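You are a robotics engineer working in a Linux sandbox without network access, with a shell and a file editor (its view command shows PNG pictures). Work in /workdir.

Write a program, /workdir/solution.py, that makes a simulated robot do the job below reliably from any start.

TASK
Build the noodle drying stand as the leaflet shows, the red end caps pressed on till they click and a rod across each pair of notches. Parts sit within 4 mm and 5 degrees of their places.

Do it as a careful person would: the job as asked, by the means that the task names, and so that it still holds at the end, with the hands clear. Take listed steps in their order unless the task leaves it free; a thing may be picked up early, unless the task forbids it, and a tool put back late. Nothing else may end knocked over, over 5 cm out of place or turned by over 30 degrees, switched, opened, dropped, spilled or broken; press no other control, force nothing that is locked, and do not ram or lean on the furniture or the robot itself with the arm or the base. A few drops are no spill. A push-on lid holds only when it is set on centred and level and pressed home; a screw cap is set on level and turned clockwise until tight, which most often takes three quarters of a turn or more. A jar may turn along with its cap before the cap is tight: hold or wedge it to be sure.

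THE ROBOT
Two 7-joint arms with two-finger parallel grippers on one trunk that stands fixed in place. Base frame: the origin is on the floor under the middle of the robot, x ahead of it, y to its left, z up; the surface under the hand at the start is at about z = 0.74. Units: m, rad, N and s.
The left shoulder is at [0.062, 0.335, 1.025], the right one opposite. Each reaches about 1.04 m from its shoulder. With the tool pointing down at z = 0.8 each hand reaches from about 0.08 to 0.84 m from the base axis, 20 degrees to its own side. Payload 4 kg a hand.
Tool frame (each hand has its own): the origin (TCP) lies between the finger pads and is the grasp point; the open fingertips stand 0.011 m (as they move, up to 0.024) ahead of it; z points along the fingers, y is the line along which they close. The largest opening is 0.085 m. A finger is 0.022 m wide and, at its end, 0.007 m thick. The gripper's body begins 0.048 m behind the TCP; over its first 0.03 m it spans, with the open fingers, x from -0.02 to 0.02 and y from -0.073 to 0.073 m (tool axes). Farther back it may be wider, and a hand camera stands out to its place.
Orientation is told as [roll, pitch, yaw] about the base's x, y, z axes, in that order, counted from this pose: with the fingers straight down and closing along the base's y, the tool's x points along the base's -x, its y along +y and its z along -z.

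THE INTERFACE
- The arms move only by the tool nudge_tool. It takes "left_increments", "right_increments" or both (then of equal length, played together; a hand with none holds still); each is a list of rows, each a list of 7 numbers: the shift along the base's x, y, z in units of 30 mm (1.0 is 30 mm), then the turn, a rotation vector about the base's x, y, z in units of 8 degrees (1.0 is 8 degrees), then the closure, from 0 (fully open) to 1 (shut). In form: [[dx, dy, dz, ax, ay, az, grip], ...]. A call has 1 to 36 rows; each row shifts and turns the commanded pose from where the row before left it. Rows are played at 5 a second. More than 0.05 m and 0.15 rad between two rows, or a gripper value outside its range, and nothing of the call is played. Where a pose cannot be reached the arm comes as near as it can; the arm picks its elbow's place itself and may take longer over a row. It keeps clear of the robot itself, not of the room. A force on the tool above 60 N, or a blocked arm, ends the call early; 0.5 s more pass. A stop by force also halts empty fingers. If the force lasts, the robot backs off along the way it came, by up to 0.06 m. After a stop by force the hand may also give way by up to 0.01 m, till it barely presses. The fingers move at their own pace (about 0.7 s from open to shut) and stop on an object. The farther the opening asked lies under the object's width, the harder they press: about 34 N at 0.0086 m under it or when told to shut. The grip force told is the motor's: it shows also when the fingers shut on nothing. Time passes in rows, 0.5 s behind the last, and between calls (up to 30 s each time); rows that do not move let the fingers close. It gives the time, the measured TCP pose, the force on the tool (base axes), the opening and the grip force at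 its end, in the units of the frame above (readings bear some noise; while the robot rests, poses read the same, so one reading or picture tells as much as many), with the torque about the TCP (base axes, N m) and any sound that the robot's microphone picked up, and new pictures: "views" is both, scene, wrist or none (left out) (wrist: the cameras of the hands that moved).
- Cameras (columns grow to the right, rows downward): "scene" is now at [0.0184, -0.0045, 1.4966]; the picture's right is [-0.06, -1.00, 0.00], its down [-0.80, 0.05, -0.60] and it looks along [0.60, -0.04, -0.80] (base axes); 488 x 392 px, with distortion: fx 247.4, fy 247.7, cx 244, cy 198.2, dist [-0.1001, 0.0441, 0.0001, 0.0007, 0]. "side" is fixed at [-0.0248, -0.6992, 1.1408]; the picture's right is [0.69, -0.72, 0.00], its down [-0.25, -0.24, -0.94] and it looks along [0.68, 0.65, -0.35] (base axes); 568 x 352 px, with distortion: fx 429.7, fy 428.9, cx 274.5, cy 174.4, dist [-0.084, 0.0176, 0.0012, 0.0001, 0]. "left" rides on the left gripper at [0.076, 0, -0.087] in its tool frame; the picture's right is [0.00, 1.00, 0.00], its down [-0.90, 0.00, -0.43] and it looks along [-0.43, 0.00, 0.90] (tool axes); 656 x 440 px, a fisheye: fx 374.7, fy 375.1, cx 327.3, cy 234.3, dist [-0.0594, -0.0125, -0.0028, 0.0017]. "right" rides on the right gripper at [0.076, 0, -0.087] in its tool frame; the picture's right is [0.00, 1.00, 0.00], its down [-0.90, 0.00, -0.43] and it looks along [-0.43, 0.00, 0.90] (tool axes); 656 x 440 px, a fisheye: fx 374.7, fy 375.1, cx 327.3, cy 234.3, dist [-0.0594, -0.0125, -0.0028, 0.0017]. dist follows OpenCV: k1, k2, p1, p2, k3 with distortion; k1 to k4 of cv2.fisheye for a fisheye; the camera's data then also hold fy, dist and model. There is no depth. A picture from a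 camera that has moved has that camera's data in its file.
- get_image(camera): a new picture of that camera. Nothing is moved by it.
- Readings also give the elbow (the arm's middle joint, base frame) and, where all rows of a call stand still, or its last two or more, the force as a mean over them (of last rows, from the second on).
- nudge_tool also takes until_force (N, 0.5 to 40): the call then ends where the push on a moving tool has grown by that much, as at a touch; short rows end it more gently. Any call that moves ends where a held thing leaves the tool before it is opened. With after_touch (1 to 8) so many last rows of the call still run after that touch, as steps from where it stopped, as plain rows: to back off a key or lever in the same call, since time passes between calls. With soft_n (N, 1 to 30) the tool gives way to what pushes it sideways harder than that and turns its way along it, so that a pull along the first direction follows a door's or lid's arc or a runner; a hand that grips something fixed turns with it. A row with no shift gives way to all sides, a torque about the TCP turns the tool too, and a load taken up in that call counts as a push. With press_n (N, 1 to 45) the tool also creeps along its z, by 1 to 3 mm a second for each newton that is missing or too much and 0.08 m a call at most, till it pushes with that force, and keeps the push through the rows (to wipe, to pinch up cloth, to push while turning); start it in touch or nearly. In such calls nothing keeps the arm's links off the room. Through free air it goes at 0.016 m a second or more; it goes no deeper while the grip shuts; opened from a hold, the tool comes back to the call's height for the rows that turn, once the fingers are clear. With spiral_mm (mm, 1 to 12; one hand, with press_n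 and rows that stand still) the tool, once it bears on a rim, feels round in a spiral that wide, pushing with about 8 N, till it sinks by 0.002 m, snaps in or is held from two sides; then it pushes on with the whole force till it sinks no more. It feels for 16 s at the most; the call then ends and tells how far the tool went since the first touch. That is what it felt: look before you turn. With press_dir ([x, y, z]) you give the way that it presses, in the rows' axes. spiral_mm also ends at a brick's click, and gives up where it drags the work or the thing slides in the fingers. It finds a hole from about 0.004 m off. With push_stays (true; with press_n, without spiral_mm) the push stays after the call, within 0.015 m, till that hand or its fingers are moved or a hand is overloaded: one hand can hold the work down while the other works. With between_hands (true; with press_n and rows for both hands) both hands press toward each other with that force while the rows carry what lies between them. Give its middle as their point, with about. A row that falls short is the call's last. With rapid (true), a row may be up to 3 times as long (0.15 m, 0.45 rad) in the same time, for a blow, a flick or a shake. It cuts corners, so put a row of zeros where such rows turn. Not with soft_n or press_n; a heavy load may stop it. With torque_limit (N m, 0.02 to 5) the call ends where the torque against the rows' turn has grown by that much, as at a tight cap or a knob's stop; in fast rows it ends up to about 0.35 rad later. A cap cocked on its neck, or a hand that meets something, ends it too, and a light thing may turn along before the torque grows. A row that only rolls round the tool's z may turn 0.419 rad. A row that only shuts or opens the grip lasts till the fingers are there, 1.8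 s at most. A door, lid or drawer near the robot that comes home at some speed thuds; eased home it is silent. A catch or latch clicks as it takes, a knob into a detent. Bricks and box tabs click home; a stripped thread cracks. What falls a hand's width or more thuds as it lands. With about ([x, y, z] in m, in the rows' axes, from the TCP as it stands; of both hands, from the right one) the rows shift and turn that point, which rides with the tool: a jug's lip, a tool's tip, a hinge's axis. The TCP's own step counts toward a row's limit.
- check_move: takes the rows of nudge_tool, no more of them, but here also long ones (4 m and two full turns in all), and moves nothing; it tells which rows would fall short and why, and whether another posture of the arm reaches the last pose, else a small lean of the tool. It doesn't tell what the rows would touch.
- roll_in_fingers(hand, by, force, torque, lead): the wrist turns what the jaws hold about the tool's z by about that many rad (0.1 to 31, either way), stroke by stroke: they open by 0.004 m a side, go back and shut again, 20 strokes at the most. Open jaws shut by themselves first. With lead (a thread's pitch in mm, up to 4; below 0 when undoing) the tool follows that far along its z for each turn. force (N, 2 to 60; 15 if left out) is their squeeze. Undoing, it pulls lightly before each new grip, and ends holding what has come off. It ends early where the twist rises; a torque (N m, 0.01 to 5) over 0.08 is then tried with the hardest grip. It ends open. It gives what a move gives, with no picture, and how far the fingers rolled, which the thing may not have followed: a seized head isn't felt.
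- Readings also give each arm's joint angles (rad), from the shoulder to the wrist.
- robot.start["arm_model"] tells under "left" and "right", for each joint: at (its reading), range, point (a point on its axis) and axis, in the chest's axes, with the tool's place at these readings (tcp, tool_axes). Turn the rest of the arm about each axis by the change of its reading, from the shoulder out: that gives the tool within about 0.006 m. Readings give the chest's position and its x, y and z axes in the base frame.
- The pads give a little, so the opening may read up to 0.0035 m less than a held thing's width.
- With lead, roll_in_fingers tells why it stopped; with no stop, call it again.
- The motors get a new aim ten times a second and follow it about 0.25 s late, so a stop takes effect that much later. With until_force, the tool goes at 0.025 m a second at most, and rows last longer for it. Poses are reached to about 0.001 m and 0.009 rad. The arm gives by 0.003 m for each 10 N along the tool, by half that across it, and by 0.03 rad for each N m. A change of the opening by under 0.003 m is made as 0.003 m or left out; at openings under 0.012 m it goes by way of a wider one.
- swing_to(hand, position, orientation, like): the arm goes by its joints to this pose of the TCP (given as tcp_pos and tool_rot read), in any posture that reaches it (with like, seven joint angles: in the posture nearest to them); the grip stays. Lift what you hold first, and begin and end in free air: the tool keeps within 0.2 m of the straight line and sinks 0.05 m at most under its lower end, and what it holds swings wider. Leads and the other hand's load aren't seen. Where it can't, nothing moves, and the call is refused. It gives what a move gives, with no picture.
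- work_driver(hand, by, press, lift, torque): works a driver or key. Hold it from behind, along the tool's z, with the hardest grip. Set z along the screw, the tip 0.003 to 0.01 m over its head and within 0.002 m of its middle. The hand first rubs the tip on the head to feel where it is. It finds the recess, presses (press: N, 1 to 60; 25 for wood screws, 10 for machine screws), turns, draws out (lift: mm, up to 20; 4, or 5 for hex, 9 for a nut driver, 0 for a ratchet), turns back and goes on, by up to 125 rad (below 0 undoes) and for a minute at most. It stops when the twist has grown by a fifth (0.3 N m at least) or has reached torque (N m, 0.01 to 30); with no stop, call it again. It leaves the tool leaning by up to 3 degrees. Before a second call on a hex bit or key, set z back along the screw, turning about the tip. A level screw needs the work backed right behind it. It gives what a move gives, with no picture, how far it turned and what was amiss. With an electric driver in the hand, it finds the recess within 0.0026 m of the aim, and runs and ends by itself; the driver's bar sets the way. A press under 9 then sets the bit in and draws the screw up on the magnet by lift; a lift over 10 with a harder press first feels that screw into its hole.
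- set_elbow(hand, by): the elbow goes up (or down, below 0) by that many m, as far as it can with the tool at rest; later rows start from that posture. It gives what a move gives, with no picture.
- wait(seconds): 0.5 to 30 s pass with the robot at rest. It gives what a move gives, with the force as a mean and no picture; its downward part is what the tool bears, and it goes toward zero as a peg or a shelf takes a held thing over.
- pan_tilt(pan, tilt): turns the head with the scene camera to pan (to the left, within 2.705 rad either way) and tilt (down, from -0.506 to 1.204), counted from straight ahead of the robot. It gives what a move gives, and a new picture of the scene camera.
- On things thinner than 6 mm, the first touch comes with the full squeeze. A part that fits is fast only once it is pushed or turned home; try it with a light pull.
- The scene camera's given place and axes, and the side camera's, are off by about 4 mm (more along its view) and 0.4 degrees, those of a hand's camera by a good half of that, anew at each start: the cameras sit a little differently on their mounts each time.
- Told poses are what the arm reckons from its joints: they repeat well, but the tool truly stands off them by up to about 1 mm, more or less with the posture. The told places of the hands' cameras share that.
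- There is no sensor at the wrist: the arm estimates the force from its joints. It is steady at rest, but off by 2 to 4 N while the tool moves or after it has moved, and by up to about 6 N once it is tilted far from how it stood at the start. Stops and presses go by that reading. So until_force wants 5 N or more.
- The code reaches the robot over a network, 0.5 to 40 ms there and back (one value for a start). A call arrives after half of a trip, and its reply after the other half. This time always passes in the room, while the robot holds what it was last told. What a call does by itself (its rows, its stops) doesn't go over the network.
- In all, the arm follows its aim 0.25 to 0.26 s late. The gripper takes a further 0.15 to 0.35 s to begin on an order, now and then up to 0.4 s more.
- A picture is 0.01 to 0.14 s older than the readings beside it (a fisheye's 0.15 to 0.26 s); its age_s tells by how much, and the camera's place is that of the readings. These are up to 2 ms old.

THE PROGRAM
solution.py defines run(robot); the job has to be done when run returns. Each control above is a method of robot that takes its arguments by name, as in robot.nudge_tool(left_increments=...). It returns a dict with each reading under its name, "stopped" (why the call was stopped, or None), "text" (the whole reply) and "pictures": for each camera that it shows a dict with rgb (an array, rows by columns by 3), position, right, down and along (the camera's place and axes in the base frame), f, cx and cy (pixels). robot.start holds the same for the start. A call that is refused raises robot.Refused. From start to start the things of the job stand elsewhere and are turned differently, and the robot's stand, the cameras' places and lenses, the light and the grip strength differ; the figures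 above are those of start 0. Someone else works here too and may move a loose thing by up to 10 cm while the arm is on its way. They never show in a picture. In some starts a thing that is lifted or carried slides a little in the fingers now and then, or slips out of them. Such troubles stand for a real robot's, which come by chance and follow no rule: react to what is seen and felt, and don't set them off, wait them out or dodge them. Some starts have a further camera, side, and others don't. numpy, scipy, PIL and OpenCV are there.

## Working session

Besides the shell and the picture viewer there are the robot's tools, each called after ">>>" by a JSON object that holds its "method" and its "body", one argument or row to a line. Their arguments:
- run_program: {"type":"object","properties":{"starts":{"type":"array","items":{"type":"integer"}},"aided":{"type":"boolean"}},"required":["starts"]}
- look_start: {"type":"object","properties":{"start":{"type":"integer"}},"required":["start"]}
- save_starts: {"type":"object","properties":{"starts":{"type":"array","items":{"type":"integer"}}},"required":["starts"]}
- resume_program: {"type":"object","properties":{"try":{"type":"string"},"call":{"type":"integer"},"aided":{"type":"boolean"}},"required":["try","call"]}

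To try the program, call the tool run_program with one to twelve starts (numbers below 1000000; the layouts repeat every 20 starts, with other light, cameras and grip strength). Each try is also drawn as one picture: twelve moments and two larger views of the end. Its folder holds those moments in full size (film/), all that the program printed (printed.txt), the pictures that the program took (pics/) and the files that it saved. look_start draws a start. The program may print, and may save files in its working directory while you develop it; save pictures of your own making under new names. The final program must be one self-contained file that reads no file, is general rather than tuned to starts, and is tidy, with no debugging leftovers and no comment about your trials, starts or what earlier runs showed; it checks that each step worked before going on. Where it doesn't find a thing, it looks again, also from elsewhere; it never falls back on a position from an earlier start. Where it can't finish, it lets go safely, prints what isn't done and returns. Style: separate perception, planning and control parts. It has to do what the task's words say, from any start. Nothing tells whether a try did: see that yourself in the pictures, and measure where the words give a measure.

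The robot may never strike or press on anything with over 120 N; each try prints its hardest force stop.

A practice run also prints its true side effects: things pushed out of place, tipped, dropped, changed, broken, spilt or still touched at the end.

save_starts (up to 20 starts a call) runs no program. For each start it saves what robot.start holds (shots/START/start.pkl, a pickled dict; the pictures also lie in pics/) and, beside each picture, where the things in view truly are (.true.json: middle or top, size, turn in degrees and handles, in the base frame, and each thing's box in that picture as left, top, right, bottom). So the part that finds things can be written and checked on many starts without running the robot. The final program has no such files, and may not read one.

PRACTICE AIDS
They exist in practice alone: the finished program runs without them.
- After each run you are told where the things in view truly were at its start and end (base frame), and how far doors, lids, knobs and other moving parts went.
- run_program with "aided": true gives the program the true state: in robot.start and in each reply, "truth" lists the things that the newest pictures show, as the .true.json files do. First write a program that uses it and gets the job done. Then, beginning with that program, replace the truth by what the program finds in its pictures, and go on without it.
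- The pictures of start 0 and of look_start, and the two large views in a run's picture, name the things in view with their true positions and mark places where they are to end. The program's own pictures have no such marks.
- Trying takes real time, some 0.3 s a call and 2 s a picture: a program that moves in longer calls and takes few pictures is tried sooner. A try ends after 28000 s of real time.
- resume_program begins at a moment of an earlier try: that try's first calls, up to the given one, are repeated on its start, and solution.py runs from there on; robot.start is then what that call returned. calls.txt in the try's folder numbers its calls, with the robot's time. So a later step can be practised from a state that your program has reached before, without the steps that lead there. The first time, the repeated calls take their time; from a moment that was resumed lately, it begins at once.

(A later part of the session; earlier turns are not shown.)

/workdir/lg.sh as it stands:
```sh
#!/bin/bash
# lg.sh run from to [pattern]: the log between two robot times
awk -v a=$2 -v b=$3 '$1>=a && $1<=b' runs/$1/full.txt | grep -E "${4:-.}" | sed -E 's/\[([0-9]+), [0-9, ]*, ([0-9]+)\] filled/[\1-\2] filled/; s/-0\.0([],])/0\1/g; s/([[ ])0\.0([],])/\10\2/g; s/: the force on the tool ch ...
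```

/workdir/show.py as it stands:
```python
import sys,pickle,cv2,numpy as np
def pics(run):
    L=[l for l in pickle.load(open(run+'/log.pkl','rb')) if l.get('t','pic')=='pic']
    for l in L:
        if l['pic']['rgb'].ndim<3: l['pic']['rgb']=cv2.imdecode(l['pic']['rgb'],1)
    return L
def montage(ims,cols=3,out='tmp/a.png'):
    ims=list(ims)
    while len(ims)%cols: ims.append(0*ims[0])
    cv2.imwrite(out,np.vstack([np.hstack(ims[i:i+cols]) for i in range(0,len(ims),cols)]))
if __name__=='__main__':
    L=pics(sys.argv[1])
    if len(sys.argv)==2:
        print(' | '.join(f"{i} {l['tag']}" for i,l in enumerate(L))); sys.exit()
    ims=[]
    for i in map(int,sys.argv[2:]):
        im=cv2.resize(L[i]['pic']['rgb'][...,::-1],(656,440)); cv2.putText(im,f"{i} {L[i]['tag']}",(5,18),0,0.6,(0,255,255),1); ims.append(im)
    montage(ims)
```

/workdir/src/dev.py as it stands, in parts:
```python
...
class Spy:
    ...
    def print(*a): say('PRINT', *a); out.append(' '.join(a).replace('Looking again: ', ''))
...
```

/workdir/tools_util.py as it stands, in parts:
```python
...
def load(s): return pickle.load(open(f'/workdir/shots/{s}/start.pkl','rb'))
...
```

View /workdir/tmp/a.png

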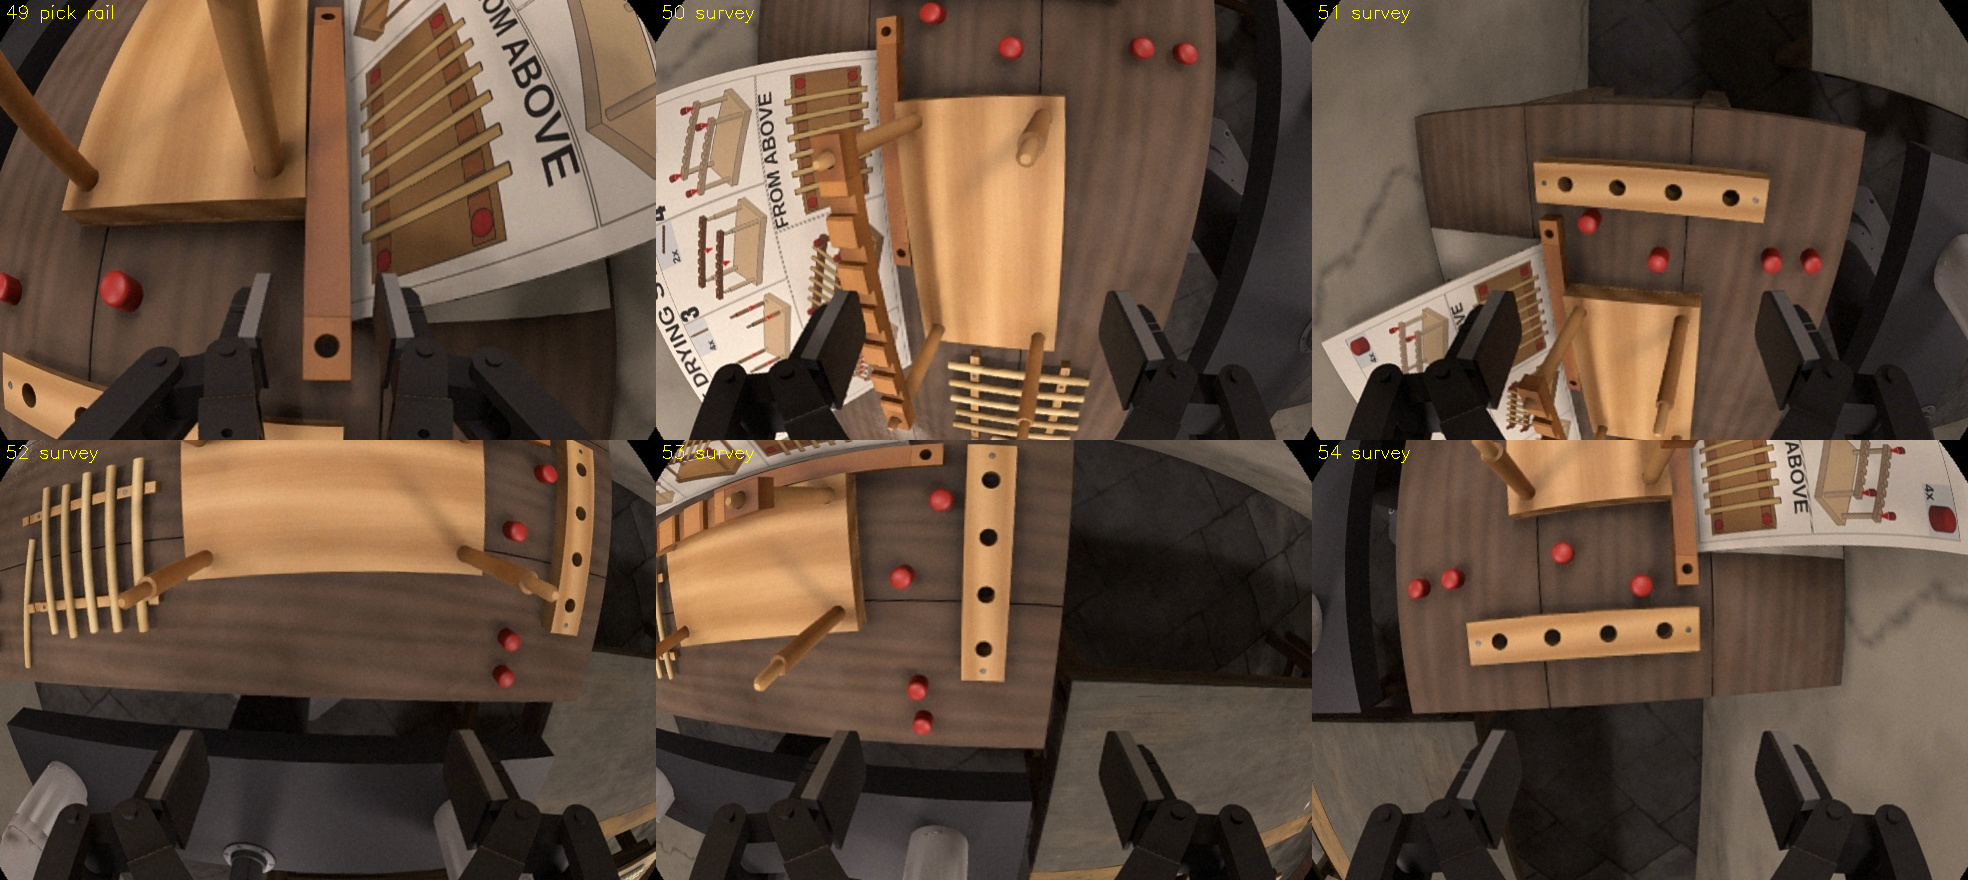

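>>> {"method": "run_program", "body": {
  "starts": [523,540,545,546,550,552,554,557,559,570,572,579],
  "aided": true
}}

```text
start 523: the program ran to its end; ended at 777 s after 444 calls; force stops 3, the hardest at 106 N; side effects: none; picture: runs/025_start523/film.png
truly, at the start (base frame, m): wooden base middle [0.482, -0.115, 0.755], turned -86.0 degrees; post middle [0.558, -0.387, 0.831], turned -90.0 degrees; post middle [0.503, -0.387, 0.831], turned -90.0 degrees; post middle [0.448, -0.387, 0.831], turned -90.0 degrees; post middle [0.393, -0.387, 0.831], turned -90.0 degrees; notched rail middle [0.361, -0.097, 0.75], turned -90.0 degrees; notched rail middle [0.295, -0.124, 0.75], turned -87.0 degrees; noodle rod middle [0.433, 0.084, 0.758], turned -90.0 degrees; noodle rod middle [0.433, 0.12, 0.758], turned -90.0 degrees; noodle rod middle [0.433, 0.156, 0.758], turned -90.0 degrees; noodle rod middle [0.427, 0.192, 0.758], turned -91.0 degrees; noodle rod middle [0.433, 0.228, 0.758], turned -90.0 degrees; noodle rod middle [0.375, 0.296, 0.746], turned -107.0 degrees; red end cap middle [0.538, -0.342, 0.751], turned 18.0 degrees; red end cap middle [0.462, -0.304, 0.751], turned -82.0 degrees; red end cap middle [0.34, -0.317, 0.751], turned 172.0 degrees
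truly, at the end (base frame, m): wooden base middle [0.49, -0.174, 0.755], turned -93.0 degrees; post middle [0.543, -0.3, 0.837], turned -91.0 degrees; post middle [0.557, -0.056, 0.837], turned -84.0 degrees; post middle [0.437, -0.048, 0.836], turned -90.0 degrees; post middle [0.423, -0.292, 0.836], turned -93.0 degrees; notched rail middle [0.549, -0.179, 0.905], turned -93.0 degrees; notched rail middle [0.43, -0.171, 0.905], turned -93.0 degrees; noodle rod middle [0.476, -0.136, 0.924], turned 54.0 degrees; noodle rod middle [0.488, -0.157, 0.913], turned -94.0 degrees; noodle rod middle [0.49, -0.193, 0.913], turned -94.0 degrees; noodle rod middle [0.485, -0.228, 0.913], turned -94.0 degrees; noodle rod middle [0.486, -0.265, 0.913], turned -94.0 degrees; noodle rod middle [0.498, -0.115, 0.926], turned 37.0 degrees; red end cap middle [0.437, -0.048, 0.926], turned 16.0 degrees; red end cap middle [0.557, -0.057, 0.928], turned -114.0 degrees; red end cap middle [0.543, -0.301, 0.927], turned 110.0 degrees
pped: stopped in row 4 (left hand): the force on the tool passed its limit at 93 N (the readings are from after the stop); the commanded pose is now the measured one. | a rod does not go into its seat. | no place was found to lay a rod down. | no place was found to lay a rod down. | no place was found to lay a rod down. | no place was found to lay a rod down. | no place was found to lay a rod down. | no place was found to lay a rod down. | no place was found to lay a rod down. | no place was found to lay a rod down. | Giving up: too many things went wrong. | On withdrawing: no place was found to lay a rod down. | On withdrawing: no place was found to lay a rod down. | Not done: rod 5, rod 6. cpu 93 pics 124

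start 540: the program ran to its end; ended at 859 s after 481 calls; force stops 0; side effects: none; picture: runs/025_start540/film.png
truly, at the start (base frame, m): wooden base middle [0.576, -0.102, 0.755], turned -93.0 degrees; post middle [0.658, -0.387, 0.831], turned -90.0 degrees; post middle [0.603, -0.387, 0.831], turned -90.0 degrees; post middle [0.548, -0.387, 0.831], turned -90.0 degrees; post middle [0.493, -0.387, 0.831], turned -90.0 degrees; notched rail middle [0.455, -0.122, 0.75], turned -87.0 degrees; notched rail middle [0.403, -0.025, 0.75], turned -90.0 degrees; noodle rod middle [0.555, 0.085, 0.758], turned -90.0 degrees; noodle rod middle [0.529, 0.119, 0.758], turned -91.0 degrees; noodle rod middle [0.533, 0.156, 0.758], turned -90.0 degrees; noodle rod middle [0.533, 0.19, 0.758], turned -90.0 degrees; noodle rod middle [0.533, 0.228, 0.758], turned -90.0 degrees; noodle rod middle [0.562, 0.31, 0.746], turned -95.0 degrees; red end cap middle [0.784, -0.343, 0.751], turned -34.0 degrees; red end cap middle [0.543, -0.286, 0.751], turned 85.0 degrees; red end cap middle [0.409, -0.278, 0.751], turned -101.0 degrees
truly, at the end (base frame, m): wooden base middle [0.598, -0.217, 0.755], turned -87.0 degrees; post middle [0.665, -0.335, 0.836], turned -87.0 degrees; post middle [0.531, -0.098, 0.836], turned -83.0 degrees; post middle [0.545, -0.342, 0.836], turned -100.0 degrees; post middle [0.651, -0.091, 0.836], turned -87.0 degrees; notched rail middle [0.658, -0.213, 0.905], turned -87.0 degrees; notched rail middle [0.539, -0.22, 0.905], turned -87.0 degrees; noodle rod middle [0.596, -0.163, 0.913], turned -86.0 degrees; noodle rod middle [0.593, -0.126, 0.913], turned -86.0 degrees; noodle rod middle [0.598, -0.199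, 0.913], turned 94.0 degrees; noodle rod middle [0.602, -0.234, 0.913], turned -86.0 degrees; noodle rod middle [0.604, -0.27, 0.913], turned -86.0 degrees; noodle rod middle [0.605, -0.306, 0.913], turned 94.0 degrees; red end cap middle [0.545, -0.342, 0.926], turned -4.0 degrees; red end cap middle [0.665, -0.335, 0.926], turned 85.0 degrees; red end cap middle [0.531, -0.098, 0.926], turned -94.0 degrees
the arm fell short of a pose. | a rod is not seen to sit right. | The stand is built. cpu 111 pics 138

start 545: the program ran to its end; ended at 612 s after 352 calls; force stops 0; side effects: none; picture: runs/025_start545/film.png
truly, at the start (base frame, m): wooden base middle [0.434, 0.011, 0.755], turned -88.0 degrees; post middle [0.508, -0.287, 0.831], turned -90.0 degrees; post middle [0.453, -0.287, 0.831], turned -90.0 degrees; post middle [0.398, -0.287, 0.831], turned -90.0 degrees; post middle [0.343, -0.287, 0.831], turned -90.0 degrees; notched rail middle [0.301, -0.012, 0.75], turned -88.0 degrees; notched rail middle [0.247, 0.038, 0.75], turned 91.0 degrees; noodle rod middle [0.383, 0.184, 0.758], turned -90.0 degrees; noodle rod middle [0.375, 0.22, 0.758], turned -90.0 degrees; noodle rod middle [0.383, 0.256, 0.758], turned -90.0 degrees; noodle rod middle [0.383, 0.29, 0.758], turned -90.0 degrees; noodle rod middle [0.366, 0.327, 0.758], turned -89.0 degrees; noodle rod middle [0.392, 0.397, 0.746], turned -98.0 degrees; red end cap middle [0.632, -0.241, 0.751], turned -24.0 degrees; red end cap middle [0.271, -0.216, 0.751], turned -81.0 degrees; red end cap middle [0.358, -0.191, 0.751], turned -137.0 degrees
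truly, at the end (base frame, m): wooden base middle [0.434, 0.011, 0.755], turned -88.0 degrees; post middle [0.49, 0.135, 0.836], turned -88.0 degrees; post middle [0.37, 0.131, 0.836], turned -88.0 degrees; post middle [0.499, -0.109, 0.836], turned -88.0 degrees; post middle [0.379, -0.113, 0.836], turned -87.0 degrees; notched rail middle [0.495, 0.013, 0.905], turned -88.0 degrees; notched rail middle [0.375, 0.009, 0.905], turned 92.0 degrees; noodle rod middle [0.433, 0.065, 0.913], turned -88.0 degrees; noodle rod middle [0.432, 0.101, 0.913], turned -88.0 degrees; noodle rod middle [0.434, 0.029, 0.913], turned -88.0 degrees; noodle rod middle [0.434, -0.007, 0.913], turned -88.0 degrees; noodle rod middle [0.436, -0.043, 0.913], turned -88.0 degrees; noodle rod middle [0.438, -0.079, 0.913], turned -88.0 degrees; red end cap middle [0.37, 0.131, 0.926], turned -22.0 degrees; red end cap middle [0.379, -0.113, 0.926], turned 15.0 degrees; red end cap middle [0.499, -0.109, 0.926], turned -165.0 degrees
The stand is built. cpu 103 pics 94

start 546: the program ran to its end; ended at 651 s after 359 calls; force stops 0; side effects: none; picture: runs/025_start546/film.png
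truly, at the start (base frame, m): wooden base middle [0.433, -0.133, 0.755], turned -92.0 degrees; post middle [0.508, -0.437, 0.831], turned -90.0 degrees; post middle [0.453, -0.437, 0.831], turned -90.0 degrees; post middle [0.398, -0.437, 0.831], turned -90.0 degrees; post middle [0.343, -0.437, 0.831], turned -90.0 degrees; notched rail middle [0.314, -0.157, 0.75], turned -88.0 degrees; notched rail middle [0.246, -0.19, 0.75], turned -88.0 degrees; noodle rod middle [0.383, 0.034, 0.758], turned -90.0 degrees; noodle rod middle [0.39, 0.07, 0.758], turned -90.0 degrees; noodle rod middle [0.404, 0.106, 0.758], turned -89.0 degrees; noodle rod middle [0.383, 0.14, 0.758], turned -90.0 degrees; noodle rod middle [0.374, 0.175, 0.758], turned -90.0 degrees; noodle rod middle [0.387, 0.261, 0.746], turned -85.0 degrees; red end cap middle [0.429, -0.37, 0.751], turned -22.0 degrees; red end cap middle [0.394, -0.325, 0.751], turned -113.0 degrees; red end cap middle [0.34, -0.351, 0.751], turned -101.0 degrees
truly, at the end (base frame, m): wooden base middle [0.433, -0.132, 0.755], turned -91.0 degrees; post middle [0.496, -0.012, 0.836], turned -91.0 degrees; post middle [0.376, -0.008, 0.836], turned -92.0 degrees; post middle [0.49, -0.256, 0.836], turned -84.0 degrees; post middle [0.37, -0.253, 0.836], turned -92.0 degrees; notched rail middle [0.493, -0.133, 0.905], turned -92.0 degrees; notched rail middle [0.373, -0.13, 0.905], turned -92.0 degrees; noodle rod middle [0.435, -0.042, 0.913], turned -92.0 degrees; noodle rod middle [0.434, -0.078, 0.913], turned -91.0 degrees; noodle rod middle [0.432, -0.114, 0.913], turned -92.0 degrees; noodle rod middle [0.432, -0.15, 0.913], turned -91.0 degrees; noodle rod middle [0.431, -0.186, 0.913], turned -91.0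 degrees; noodle rod middle [0.43, -0.222, 0.913], turned -91.0 degrees; red end cap middle [0.496, -0.012, 0.926], turned -23.0 degrees; red end cap middle [0.376, -0.008, 0.926], turned -174.0 degrees; red end cap middle [0.49, -0.256, 0.926], turned -12.0 degrees
The stand is built. cpu 97 pics 95

start 550: the program ran to its end; ended at 543 s after 340 calls; force stops 0; side effects: none; picture: runs/025_start550/film.png
truly, at the start (base frame, m): wooden base middle [0.493, -0.085, 0.755], turned -90.0 degrees; post middle [0.558, -0.387, 0.831], turned -90.0 degrees; post middle [0.503, -0.387, 0.831], turned -90.0 degrees; post middle [0.448, -0.387, 0.831], turned -90.0 degrees; post middle [0.393, -0.387, 0.831], turned -90.0 degrees; notched rail middle [0.361, -0.109, 0.75], turned -86.0 degrees; notched rail middle [0.295, -0.092, 0.75], turned -95.0 degrees; noodle rod middle [0.433, 0.084, 0.758], turned -90.0 degrees; noodle rod middle [0.433, 0.12, 0.758], turned -90.0 degrees; noodle rod middle [0.449, 0.156, 0.758], turned -90.0 degrees; noodle rod middle [0.433, 0.19, 0.758], turned -90.0 degrees; noodle rod middle [0.433, 0.228, 0.758], turned -90.0 degrees; noodle rod middle [0.458, 0.304, 0.746], turned -110.0 degrees; red end cap middle [0.702, -0.384, 0.751], turned 163.0 degrees; red end cap middle [0.467, -0.302, 0.751], turned 15.0 degrees; red end cap middle [0.419, -0.284, 0.751], turned 116.0 degrees
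truly, at the end (base frame, m): wooden base middle [0.493, -0.085, 0.755], turned -90.0 degrees; post middle [0.553, -0.207, 0.836], turned -90.0 degrees; post middle [0.553, 0.038, 0.836], turned -91.0 degrees; post middle [0.433, 0.037, 0.836], turned -90.0 degrees; post middle [0.433, -0.207, 0.836], turned -90.0 degrees; notched rail middle [0.553, -0.085, 0.905], turned -90.0 degrees; notched rail middle [0.433, -0.084, 0.905], turned -90.0 degrees; noodle rod middle [0.493, 0.006, 0.913], turned -90.0 degrees; noodle rod middle [0.492, -0.031, 0.913], turned -90.0 degrees; noodle rod middle [0.493, -0.066, 0.913], turned -90.0 degrees; noodle rod middle [0.493, -0.102, 0.913], turned -90.0 degrees; noodle rod middle [0.493, -0.138, 0.913], turned -90.0 degrees; noodle rod middle [0.493, -0.175, 0.913], turned -90.0 degrees; red end cap middle [0.433, 0.037, 0.928], turned 165.0 degrees; red end cap middle [0.553, 0.038, 0.926], turned -14.0 degrees; red end cap middle [0.553, -0.207, 0.926], turned 86.0 degrees
The stand is built. cpu 51 pics 94

start 552: the program ran to its end; ended at 553 s after 347 calls; force stops 0; side effects: none; picture: runs/025_start552/film.png
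truly, at the start (base frame, m): wooden base middle [0.483, -0.122, 0.755], turned -95.0 degrees; post middle [0.558, -0.387, 0.831], turned -90.0 degrees; post middle [0.503, -0.387, 0.831], turned -90.0 degrees; post middle [0.448, -0.387, 0.831], turned -90.0 degrees; post middle [0.393, -0.387, 0.831], turned -90.0 degrees; notched rail middle [0.33, -0.089, 0.75], turned -92.0 degrees; notched rail middle [0.285, -0.054, 0.75], turned 90.0 degrees; noodle rod middle [0.429, 0.082, 0.758], turned -90.0 degrees; noodle rod middle [0.433, 0.12, 0.758], turned -90.0 degrees; noodle rod middle [0.433, 0.156, 0.758], turned -90.0 degrees; noodle rod middle [0.433, 0.19, 0.758], turned -90.0 degrees; noodle rod middle [0.433, 0.228, 0.758], turned -90.0 degrees; noodle rod middle [0.484, 0.315, 0.746], turned -100.0 degrees; red end cap middle [0.636, -0.364, 0.751], turned -41.0 degrees; red end cap middle [0.545, -0.315, 0.751], turned -102.0 degrees; red end cap middle [0.462, -0.305, 0.751], turned -105.0 degrees
truly, at the end (base frame, m): wooden base middle [0.483, -0.122, 0.755], turned -95.0 degrees; post middle [0.533, -0.249, 0.836], turned -94.0 degrees; post middle [0.552, -0.006, 0.836], turned -94.0 degrees; post middle [0.433, 0.004, 0.836], turned -96.0 degrees; post middle [0.413, -0.239, 0.836], turned -94.0 degrees; notched rail middle [0.423, -0.118, 0.905], turned -95.0 degrees; notched rail middle [0.543, -0.127, 0.905], turned 85.0 degrees; noodle rod middle [0.49, -0.032, 0.913], turned -95.0 degrees; noodle rod middle [0.487, -0.068, 0.913], turned -95.0 degrees; noodle rod middle [0.484, -0.104, 0.913], turned -95.0 degrees; noodle rod middle [0.48, -0.14, 0.913], turned -95.0 degrees; noodle rod middle [0.476, -0.213, 0.913], turned -95.0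 degrees; noodle rod middle [0.479, -0.177, 0.913], turned 85.0 degrees; red end cap middle [0.433, 0.004, 0.926], turned 15.0 degrees; red end cap middle [0.533, -0.249, 0.926], turned -106.0 degrees; red end cap middle [0.552, -0.006, 0.926], turned -110.0 degrees
The stand is built. cpu 54 pics 94

start 554: the program ran to its end; ended at 591 s after 357 calls; force stops 0; side effects: none; picture: runs/025_start554/film.png
truly, at the start (base frame, m): wooden base middle [0.483, 0.003, 0.755], turned -90.0 degrees; post middle [0.558, -0.287, 0.831], turned -90.0 degrees; post middle [0.503, -0.287, 0.831], turned -90.0 degrees; post middle [0.448, -0.287, 0.831], turned -90.0 degrees; post middle [0.393, -0.287, 0.831], turned -90.0 degrees; notched rail middle [0.356, 0.001, 0.75], turned -87.0 degrees; notched rail middle [0.296, 0.027, 0.75], turned -93.0 degrees; noodle rod middle [0.433, 0.184, 0.758], turned -90.0 degrees; noodle rod middle [0.455, 0.22, 0.758], turned -89.0 degrees; noodle rod middle [0.433, 0.256, 0.758], turned -90.0 degrees; noodle rod middle [0.433, 0.29, 0.758], turned -90.0 degrees; noodle rod middle [0.454, 0.326, 0.758], turned -91.0 degrees; noodle rod middle [0.455, 0.395, 0.746], turned -90.0 degrees; red end cap middle [0.513, -0.332, 0.751], turned 124.0 degrees; red end cap middle [0.486, -0.218, 0.751], turned -114.0 degrees; red end cap middle [0.347, -0.179, 0.751], turned 86.0 degrees
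truly, at the end (base frame, m): wooden base middle [0.483, 0.004, 0.755], turned -90.0 degrees; post middle [0.544, -0.118, 0.836], turned -90.0 degrees; post middle [0.543, 0.126, 0.836], turned -85.0 degrees; post middle [0.423, 0.126, 0.836], turned -89.0 degrees; post middle [0.424, -0.118, 0.836], turned -90.0 degrees; notched rail middle [0.544, 0.004, 0.905], turned -90.0 degrees; notched rail middle [0.423, 0.005, 0.905], turned -90.0 degrees; noodle rod middle [0.485, 0.095, 0.913], turned -90.0 degrees; noodle rod middle [0.483, 0.059, 0.913], turned -90.0 degrees; noodle rod middle [0.484, 0.022, 0.913], turned -90.0 degrees; noodle rod middle [0.484, -0.014, 0.913], turned -90.0 degrees; noodle rod middle [0.482, -0.05, 0.913], turned -90.0 degrees; noodle rod middle [0.484, -0.086, 0.913], turned -90.0 degrees; red end cap middle [0.543, 0.126, 0.926], turned 125.0 degrees; red end cap middle [0.423, 0.126, 0.926], turned -113.0 degrees; red end cap middle [0.544, -0.118, 0.926], turned 86.0 degrees
The stand is built. cpu 60 pics 94

start 557: the program ran to its end; ended at 558 s after 344 calls; force stops 0; side effects: none; picture: runs/025_start557/film.png
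truly, at the start (base frame, m): wooden base middle [0.48, -0.143, 0.755], turned 90.0 degrees; post middle [0.558, -0.437, 0.831], turned -90.0 degrees; post middle [0.503, -0.437, 0.831], turned -90.0 degrees; post middle [0.448, -0.437, 0.831], turned -90.0 degrees; post middle [0.393, -0.437, 0.831], turned -90.0 degrees; notched rail middle [0.36, -0.134, 0.75], turned 95.0 degrees; notched rail middle [0.298, -0.181, 0.75], turned -88.0 degrees; noodle rod middle [0.433, 0.034, 0.758], turned -90.0 degrees; noodle rod middle [0.433, 0.07, 0.758], turned -90.0 degrees; noodle rod middle [0.433, 0.106, 0.758], turned -90.0 degrees; noodle rod middle [0.433, 0.14, 0.758], turned -90.0 degrees; noodle rod middle [0.49, 0.179, 0.758], turned -89.0 degrees; noodle rod middle [0.537, 0.246, 0.746], turned -95.0 degrees; red end cap middle [0.529, -0.315, 0.751], turned 97.0 degrees; red end cap middle [0.525, -0.363, 0.751], turned -148.0 degrees; red end cap middle [0.368, -0.309, 0.751], turned -104.0 degrees
truly, at the end (base frame, m): wooden base middle [0.48, -0.143, 0.755], turned 90.0 degrees; post middle [0.539, -0.265, 0.836], turned -91.0 degrees; post middle [0.54, -0.021, 0.836], turned -90.0 degrees; post middle [0.42, -0.021, 0.836], turned -91.0 degrees; post middle [0.419, -0.264, 0.836], turned -90.0 degrees; notched rail middle [0.54, -0.143, 0.905], turned 90.0 degrees; notched rail middle [0.419, -0.142, 0.905], turned -90.0 degrees; noodle rod middle [0.481, -0.053, 0.913], turned -90.0 degrees; noodle rod middle [0.479, -0.089, 0.913], turned -90.0 degrees; noodle rod middle [0.479, -0.125, 0.913], turned -90.0 degrees; noodle rod middle [0.479, -0.16, 0.913], turned -90.0 degrees; noodle rod middle [0.479, -0.196, 0.913], turned -90.0 degrees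; noodle rod middle [0.48, -0.232, 0.913], turned -90.0 degrees; red end cap middle [0.42, -0.021, 0.928], turned 98.0 degrees; red end cap middle [0.541, -0.021, 0.926], turned -148.0 degrees; red end cap middle [0.418, -0.264, 0.926], turned -103.0 degrees
The stand is built. cpu 60 pics 94

start 559: the program ran to its end; ended at 564 s after 353 calls; force stops 0; side effects: none; picture: runs/025_start559/film.png
truly, at the start (base frame, m): wooden base middle [0.581, -0.108, 0.755], turned -86.0 degrees; post middle [0.658, -0.387, 0.831], turned -90.0 degrees; post middle [0.603, -0.387, 0.831], turned -90.0 degrees; post middle [0.548, -0.387, 0.831], turned -90.0 degrees; post middle [0.493, -0.387, 0.831], turned -90.0 degrees; notched rail middle [0.457, -0.097, 0.75], turned -87.0 degrees; notched rail middle [0.393, -0.082, 0.75], turned -86.0 degrees; noodle rod middle [0.535, 0.083, 0.758], turned -91.0 degrees; noodle rod middle [0.533, 0.12, 0.758], turned -90.0 degrees; noodle rod middle [0.533, 0.156, 0.758], turned -90.0 degrees; noodle rod middle [0.533, 0.19, 0.758], turned -90.0 degrees; noodle rod middle [0.533, 0.228, 0.758], turned -90.0 degrees; noodle rod middle [0.509, 0.303, 0.746], turned -92.0 degrees; red end cap middle [0.746, -0.414, 0.751], turned 140.0 degrees; red end cap middle [0.589, -0.312, 0.751], turned 131.0 degrees; red end cap middle [0.456, -0.266, 0.751], turned 177.0 degrees
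truly, at the end (base frame, m): wooden base middle [0.581, -0.108, 0.755], turned -86.0 degrees; post middle [0.53, -0.234, 0.836], turned -85.0 degrees; post middle [0.65, -0.225, 0.836], turned -86.0 degrees; post middle [0.513, 0.01, 0.836], turned -85.0 degrees; post middle [0.632, 0.018, 0.836], turned -86.0 degrees; notched rail middle [0.641, -0.104, 0.905], turned -86.0 degrees; notched rail middle [0.522, -0.112, 0.905], turned -86.0 degrees; noodle rod middle [0.575, -0.019, 0.913], turned -86.0 degrees; noodle rod middle [0.579, -0.054, 0.913], turned -86.0 degrees; noodle rod middle [0.58, -0.09, 0.913], turned -86.0 degrees; noodle rod middle [0.584, -0.125, 0.913], turned -86.0 degrees; noodle rod middle [0.586, -0.161, 0.913], turned -86.0 degrees; noodle rod middle [0.588, -0.197, 0.913], turned 94.0 degrees; red end cap middle [0.53, -0.234, 0.926], turned 174.0 degrees; red end cap middle [0.513, 0.01, 0.928], turned 136.0 degrees; red end cap middle [0.65, -0.225, 0.926], turned -152.0 degrees
The stand is built. cpu 51 pics 94

start 570: the program ran to its end; ended at 625 s after 381 calls; force stops 0; side effects: none; picture: runs/025_start570/film.png
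truly, at the start (base frame, m): wooden base middle [0.493, -0.085, 0.755], turned -90.0 degrees; post middle [0.558, -0.387, 0.831], turned -90.0 degrees; post middle [0.503, -0.387, 0.831], turned -90.0 degrees; post middle [0.448, -0.387, 0.831], turned -90.0 degrees; post middle [0.393, -0.387, 0.831], turned -90.0 degrees; notched rail middle [0.361, -0.109, 0.75], turned -86.0 degrees; notched rail middle [0.295, -0.092, 0.75], turned -95.0 degrees; noodle rod middle [0.433, 0.084, 0.758], turned -90.0 degrees; noodle rod middle [0.433, 0.12, 0.758], turned -90.0 degrees; noodle rod middle [0.449, 0.156, 0.758], turned -90.0 degrees; noodle rod middle [0.433, 0.19, 0.758], turned -90.0 degrees; noodle rod middle [0.433, 0.228, 0.758], turned -90.0 degrees; noodle rod middle [0.458, 0.304, 0.746], turned -110.0 degrees; red end cap middle [0.702, -0.384, 0.751], turned 163.0 degrees; red end cap middle [0.467, -0.302, 0.751], turned 15.0 degrees; red end cap middle [0.419, -0.284, 0.751], turned 116.0 degrees
truly, at the end (base frame, m): wooden base middle [0.493, -0.085, 0.755], turned -90.0 degrees; post middle [0.553, -0.207, 0.836], turned -90.0 degrees; post middle [0.553, 0.037, 0.836], turned -90.0 degrees; post middle [0.433, 0.038, 0.836], turned -90.0 degrees; post middle [0.433, -0.206, 0.836], turned -90.0 degrees; notched rail middle [0.553, -0.085, 0.905], turned -90.0 degrees; notched rail middle [0.433, -0.085, 0.905], turned -90.0 degrees; noodle rod middle [0.493, 0.006, 0.913], turned -90.0 degrees; noodle rod middle [0.492, -0.031, 0.913], turned -90.0 degrees; noodle rod middle [0.492, -0.066, 0.913], turned -90.0 degrees; noodle rod middle [0.492, -0.103, 0.913], turned -90.0 degrees; noodle rod middle [0.494, -0.138, 0.913], turned -90.0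 degrees; noodle rod middle [0.494, -0.175, 0.913], turned -90.0 degrees; red end cap middle [0.433, -0.206, 0.926], turned -168.0 degrees; red end cap middle [0.553, 0.037, 0.926], turned -15.0 degrees; red end cap middle [0.433, 0.038, 0.926], turned 87.0 degrees
a cap is not where it was. | The stand is built. cpu 64 pics 105

start 572: the program ran to its end; ended at 586 s after 351 calls; force stops 0; side effects: none; picture: runs/025_start572/film.png
truly, at the start (base frame, m): wooden base middle [0.483, -0.122, 0.755], turned -95.0 degrees; post middle [0.558, -0.387, 0.831], turned -90.0 degrees; post middle [0.503, -0.387, 0.831], turned -90.0 degrees; post middle [0.448, -0.387, 0.831], turned -90.0 degrees; post middle [0.393, -0.387, 0.831], turned -90.0 degrees; notched rail middle [0.33, -0.089, 0.75], turned -92.0 degrees; notched rail middle [0.285, -0.054, 0.75], turned 90.0 degrees; noodle rod middle [0.429, 0.082, 0.758], turned -90.0 degrees; noodle rod middle [0.433, 0.12, 0.758], turned -90.0 degrees; noodle rod middle [0.433, 0.156, 0.758], turned -90.0 degrees; noodle rod middle [0.433, 0.19, 0.758], turned -90.0 degrees; noodle rod middle [0.433, 0.228, 0.758], turned -90.0 degrees; noodle rod middle [0.484, 0.315, 0.746], turned -100.0 degrees; red end cap middle [0.636, -0.364, 0.751], turned -41.0 degrees; red end cap middle [0.545, -0.315, 0.751], turned -102.0 degrees; red end cap middle [0.462, -0.305, 0.751], turned -105.0 degrees
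truly, at the end (base frame, m): wooden base middle [0.485, -0.121, 0.755], turned -95.0 degrees; post middle [0.534, -0.247, 0.836], turned -94.0 degrees; post middle [0.555, -0.005, 0.836], turned -87.0 degrees; post middle [0.435, 0.006, 0.836], turned -95.0 degrees; post middle [0.414, -0.237, 0.836], turned -95.0 degrees; notched rail middle [0.425, -0.116, 0.905], turned -95.0 degrees; notched rail middle [0.544, -0.126, 0.905], turned 85.0 degrees; noodle rod middle [0.493, -0.032, 0.913], turned -95.0 degrees; noodle rod middle [0.489, -0.068, 0.913], turned -95.0 degrees; noodle rod middle [0.487, -0.103, 0.913], turned -95.0 degrees; noodle rod middle [0.483, -0.139, 0.913], turned -95.0 degrees; noodle rod middle [0.476, -0.21, 0.913], turned -95.0 degrees; noodle rod middle [0.479, -0.174, 0.913], turned 85.0 degrees; red end cap middle [0.435, 0.006, 0.926], turned 15.0 degrees; red end cap middle [0.534, -0.247, 0.926], turned -107.0 degrees; red end cap middle [0.555, -0.005, 0.926], turned -111.0 degrees
The stand is built. cpu 54 pics 94

start 579: the program ran to its end; ended at 618 s after 383 calls; force stops 0; side effects: none; picture: runs/025_start579/film.png
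truly, at the start (base frame, m): wooden base middle [0.581, -0.108, 0.755], turned -86.0 degrees; post middle [0.658, -0.387, 0.831], turned -90.0 degrees; post middle [0.603, -0.387, 0.831], turned -90.0 degrees; post middle [0.548, -0.387, 0.831], turned -90.0 degrees; post middle [0.493, -0.387, 0.831], turned -90.0 degrees; notched rail middle [0.457, -0.097, 0.75], turned -87.0 degrees; notched rail middle [0.393, -0.082, 0.75], turned -86.0 degrees; noodle rod middle [0.535, 0.083, 0.758], turned -91.0 degrees; noodle rod middle [0.533, 0.12, 0.758], turned -90.0 degrees; noodle rod middle [0.533, 0.156, 0.758], turned -90.0 degrees; noodle rod middle [0.533, 0.19, 0.758], turned -90.0 degrees; noodle rod middle [0.533, 0.228, 0.758], turned -90.0 degrees; noodle rod middle [0.509, 0.303, 0.746], turned -92.0 degrees; red end cap middle [0.746, -0.414, 0.751], turned 140.0 degrees; red end cap middle [0.589, -0.312, 0.751], turned 131.0 degrees; red end cap middle [0.456, -0.266, 0.751], turned 177.0 degrees
truly, at the end (base frame, m): wooden base middle [0.581, -0.108, 0.755], turned -86.0 degrees; post middle [0.53, -0.233, 0.836], turned -86.0 degrees; post middle [0.65, -0.225, 0.836], turned -87.0 degrees; post middle [0.513, 0.01, 0.836], turned -86.0 degrees; post middle [0.632, 0.019, 0.836], turned -85.0 degrees; notched rail middle [0.641, -0.103, 0.905], turned -86.0 degrees; notched rail middle [0.521, -0.112, 0.905], turned -86.0 degrees; noodle rod middle [0.575, -0.018, 0.913], turned -86.0 degrees; noodle rod middle [0.576, -0.054, 0.913], turned -86.0 degrees; noodle rod middle [0.579, -0.089, 0.913], turned -86.0 degrees; noodle rod middle [0.582, -0.125, 0.913], turned -86.0 degrees; noodle rod middle [0.588, -0.197, 0.913], turned -86.0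 degrees; noodle rod middle [0.585, -0.161, 0.913], turned -86.0 degrees; red end cap middle [0.65, -0.225, 0.926], turned 174.0 degrees; red end cap middle [0.53, -0.233, 0.926], turned 168.0 degrees; red end cap middle [0.513, 0.01, 0.926], turned -149.0 degrees
a cap is not where it was. | The stand is built. cpu 61 pics 106
```

```bash
cd /workdir; grep -n PRINT runs/025_start523/full.txt | cut -c1-200 | head -8; grep -n PRINT runs/025_start540/full.txt | cut -c1-200; cat > t14.py <<'E'
import pickle,sys,numpy as np
L=pickle.load(open('runs/%s/log.pkl'%sys.argv[1],'rb')); last=None
for i,e in enumerate(L):
    for t in e['truth'] or []:
        if t['name']=='wooden base':
            c=np.array(t['centre'])
            if last is None or np.linalg.norm(c-last)>0.002: print(i,e['tag'],e['cam'],c.round(3),t['yaw']); last=c
E
python t14.py 025_start523; python t14.py 025_start540
```

```text
318: 581.9 c338 PRINT Looking again: a rod is not held as it was grasped.
321: 588.3 c339 PRINT Looking again: the arm was stopped: stopped in row 25 (left hand): the force on the tool passed its limit at 106 N (the readings are from after the stop); the commanded pose is n
324: 589.7 c340 PRINT Looking again: the arm was stopped: stopped in row 4 (left hand): the force on the tool passed its limit at 74 N (the readings are from after the stop); the commanded pose is now
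327: 591.1 c341 PRINT Looking again: the arm was stopped: stopped in row 4 (left hand): the force on the tool passed its limit at 93 N (the readings are from after the stop); the commanded pose is now
447: 765.0 c439 PRINT Looking again: a rod does not go into its seat.
449: 765.0 c439 PRINT Looking again: no place was found to lay a rod down.
451: 765.0 c439 PRINT Looking again: no place was found to lay a rod down.
453: 765.0 c439 PRINT Looking again: no place was found to lay a rod down.
54: 135.7 c74 PRINT Looking again: the arm fell short of a pose.
315: 608.3 c352 PRINT Looking again: a rod is not seen to sit right.
467: 859.0 c481 PRINT The stand is built.
0 survey left [ 0.482 -0.115  0.755] -86.0
23 done right [ 0.484 -0.113  0.755] -87.0
82 hover rod4 left [ 0.488 -0.147  0.755] -90.0
89 survey left [ 0.49  -0.174  0.755] -93.0
0 survey left [ 0.576 -0.102  0.755] -93.0
26 hover post1 right [ 0.575 -0.1    0.755] -94.0
87 hover rod3 left [ 0.598 -0.217  0.755] -87.0
```

```bash
cd /workdir && ./lg.sh 025_start523 555 600; echo; ./lg.sh 025_start540 112 140; echo;  ./lg.sh 025_start540 580 610; python show.py runs/025_start523 79 80 81 82
```

```text
 561.5 c326   look 84 survey right
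 563.4 c328   look 85 survey right
 567.2 c330   look 86 survey right
 569.6 c332   look 87 survey right
 574.3 c335   look 88 survey right
 574.3 c335   refit_stand base 0.26 0.23 n2470 [1.0, 0.1, 0.2] rot 1.5 
 574.3 c335   refit_stand base 0.68 0.57 n2679 [0.8, -3.3, -0.9] rot 0.5 
 581.9 c338   look 89 survey left
 581.9 c338   load UNCLEAR
 581.9 c338 PRINT Looking again: a rod is not held as it was grasped.
 581.9 c338 SETDOWN 61
 588.3 c339     left 26 [0.4266, 0.1333, 0.8756] F [-3.1, 1.0, 2.6] w 0.0121 stopped in row 25 (left hand): the force on the tool passed its limit  
 588.3 c339 PRINT Looking again: the arm was stopped: stopped in row 25 (left hand): the force on the tool passed its limit at 106 N (the readings are from after the stop); the commanded pose is now the measure
 588.3 c339 SETDOWN 61
 589.7 c340     left 6 [0.428, 0.1251, 0.8721] F [-6.2, 1.7, 1.6] w 0.0121 stopped in row 4 (left hand): the force on the tool passed its limit a 
 589.7 c340 PRINT Looking again: the arm was stopped: stopped in row 4 (left hand): the force on the tool passed its limit at 74 N (the readings are from after the stop); the commanded pose is now the measured 
 589.7 c340 SETDOWN 61
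 591.1 c341     left 6 [0.4278, 0.1158, 0.8671] F [-2.6, 3.9, -2.2] w 0.0074 stopped in row 4 (left hand): the force on the tool passed its limit a 
 591.1 c341 PRINT Looking again: the arm was stopped: stopped in row 4 (left hand): the force on the tool passed its limit at 93 N (the readings are from after the stop); the commanded pose is now the measured 
 591.1 c341 SETDOWN 61
 596.1 c343     left 13 [0.4257, 0.1365, 0.7665] F [-2.4, 0.7, 2.6] w 0.0074  

 114.3 c61   look 23 done right
 114.3 c61   refit_stand base 0.93 0.85 n157 [0.4, 0.4, 0.2] rot 0.3 terr [1.3, -0.8, -0.3] tilt 0
 114.3 c61   check_seat post 0.86 0.86 n91 [-0.1, -0.1, -0.6] rot 0.1 terr [0.5, -2.0, -0.9] tilt 0
 114.3 c61   choose 0.5s 1.5
 114.3 c61 PICK right post [0.548, -0.388, 0.831] [0, 0, 1.0] at [0.548, -0.388, 0.885] lean [0, 0] yaw -2.6 out [0, 0, 0.05] q [0.4, 0.8, -0.2, 1.1, 0.2, 1.1, -0.2]
 118.7 c63   look 24 pick post right
 118.7 c63   grasp post 0.93 0.78 n90 [-0.1, -0.4, -0.1] rot 0.3 terr [-0.3, -1.0, 0.3] tilt 0
 119.7 c65   look 25 pick post right
 119.7 c65   grasp post 0.96 0.88 n90 [-0.2, -0.4, 0] rot 0.0 terr [-0.6, -1.4, 0.3] tilt 0
 122.3 c66     right 10 [0.5477, -0.3879, 0.8842] F [-0.1, -1.3, 0] w 0.0289  
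 126.5 c68     right 12 [0.5474, -0.3884, 0.9182] F [-0.2, 0.7, 0.2] w 0.01  
 130.9 c71   look 26 hover post1 right
 130.9 c71   load 0.93 0.62 n80 [-12.3, 0.7, 8.6] rot -18.8 terr [9.0, 3.1, 19.7] tilt 19 0.7s
 130.9 c71   refit_stand base 0.92 0.97 n212 [-0.1, 1.1, 0.5] rot 0.6 terr [2.2, -1.7, 0.2] tilt 0
 135.7 c74 PRINT Looking again: the arm fell short of a pose.
 135.7 c74 SETDOWN 97

 581.6 c333   look 85 pick rod left
 581.6 c333   grasp rod 0.93 0.71 n83 [-0.6, 0.3, -0.5] rot 0.4 terr [-0.4, 0, -0.4] tilt 90
 582.6 c335   look 86 pick rod left
 582.6 c335   grasp rod 0.92 0.73 n81 [0, -0.3, 0.2] rot 0.0 terr [-0.3, -0.3, -0.2] tilt 90
 585.4 c336     left 11 [0.5449, 0.1621, 0.7715] F [-1.0, 2.0, 0] w 0.0252  
 588.0 c338     left 3 [0.5446, 0.1622, 0.7796] F [-2.0, 1.7, -2.0] w 0.0115  
 592.6 c341   look 87 hover rod3 left
 592.6 c341   load 0.77 0.71 n65 [-1.7, -0.2, 8.5] rot 0.8 terr [31.4, -1.2, 1.6] tilt 94 0.0s
 592.6 c341   refit_stand base 0.14 0.18 n464 [0.9, 1.2, 0.2] rot 0.4 terr [-21.4, 117.3, 0.3] tilt 0
 594.0 c343   look 88 hover rod3 left
 594.0 c343   refit_stand base 0.10 0.12 n705 [1.9, 2.0, -0.2] rot 0.4 terr [-20.4, 118.1, -0.1] tilt 0
 594.0 c343   refit_stand base 0.68 0.54 n783 [-0.1, -1.3, 0.3] rot 1.0 terr [1.3, -0.4, 0.4] tilt 0
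 601.1 c345   look 89 hover rod3 left
 601.1 c345   load 0.75 0.91 n70 [-8.8, 0, 2.7] rot 0.8 terr [-22.7, -2.4, -0.4] tilt 93 0.7s
 601.1 c345   refit_stand base 0.81 0.51 n563 [-1.5, 0.5, -0.7] rot 1.1 terr [-0.1, 0, -0.3] tilt 0
 602.9 c347   look 90 hover rod3 left
 602.9 c347   load 0.78 0.68 n68 [-2.7, 0.3, 0] rot 0.0 terr [-19.7, -2.0, -0.6] tilt 93 0.1s
 602.9 c347   refit_stand base 0.79 0.53 n549 [0.5, -0.5, 1.1] rot 0.1 terr [0.4, -0.4, 0.8] tilt 0
 602.9 c347   lined up at [0.574, -0.195, 0.939] lean [-0.26, -0.03] yaw 0.1
 605.9 c349     left 7 [0.574, -0.196, 0.9379] F [-1.8, -0.4, 1.8] w 0.0118  
 605.9 c349   lower True off [0.2, -0.6, -1.2]
 608.3 c352   look 91 done left
 608.3 c352   refit_stand base 0.86 0.54 n660 [-0.5, 0.9, -1.4] rot 0.7 terr [-0.1, 0.4, -0.6] tilt 0
 608.3 c352   check_seat rod 0.77 0.16 n78 [1.0, 0.3, 0] rot 0.1 terr [-20.2, -1.2, -0.5] tilt 90
 608.3 c352 PRINT Looking again: a rod is not seen to sit right.
```

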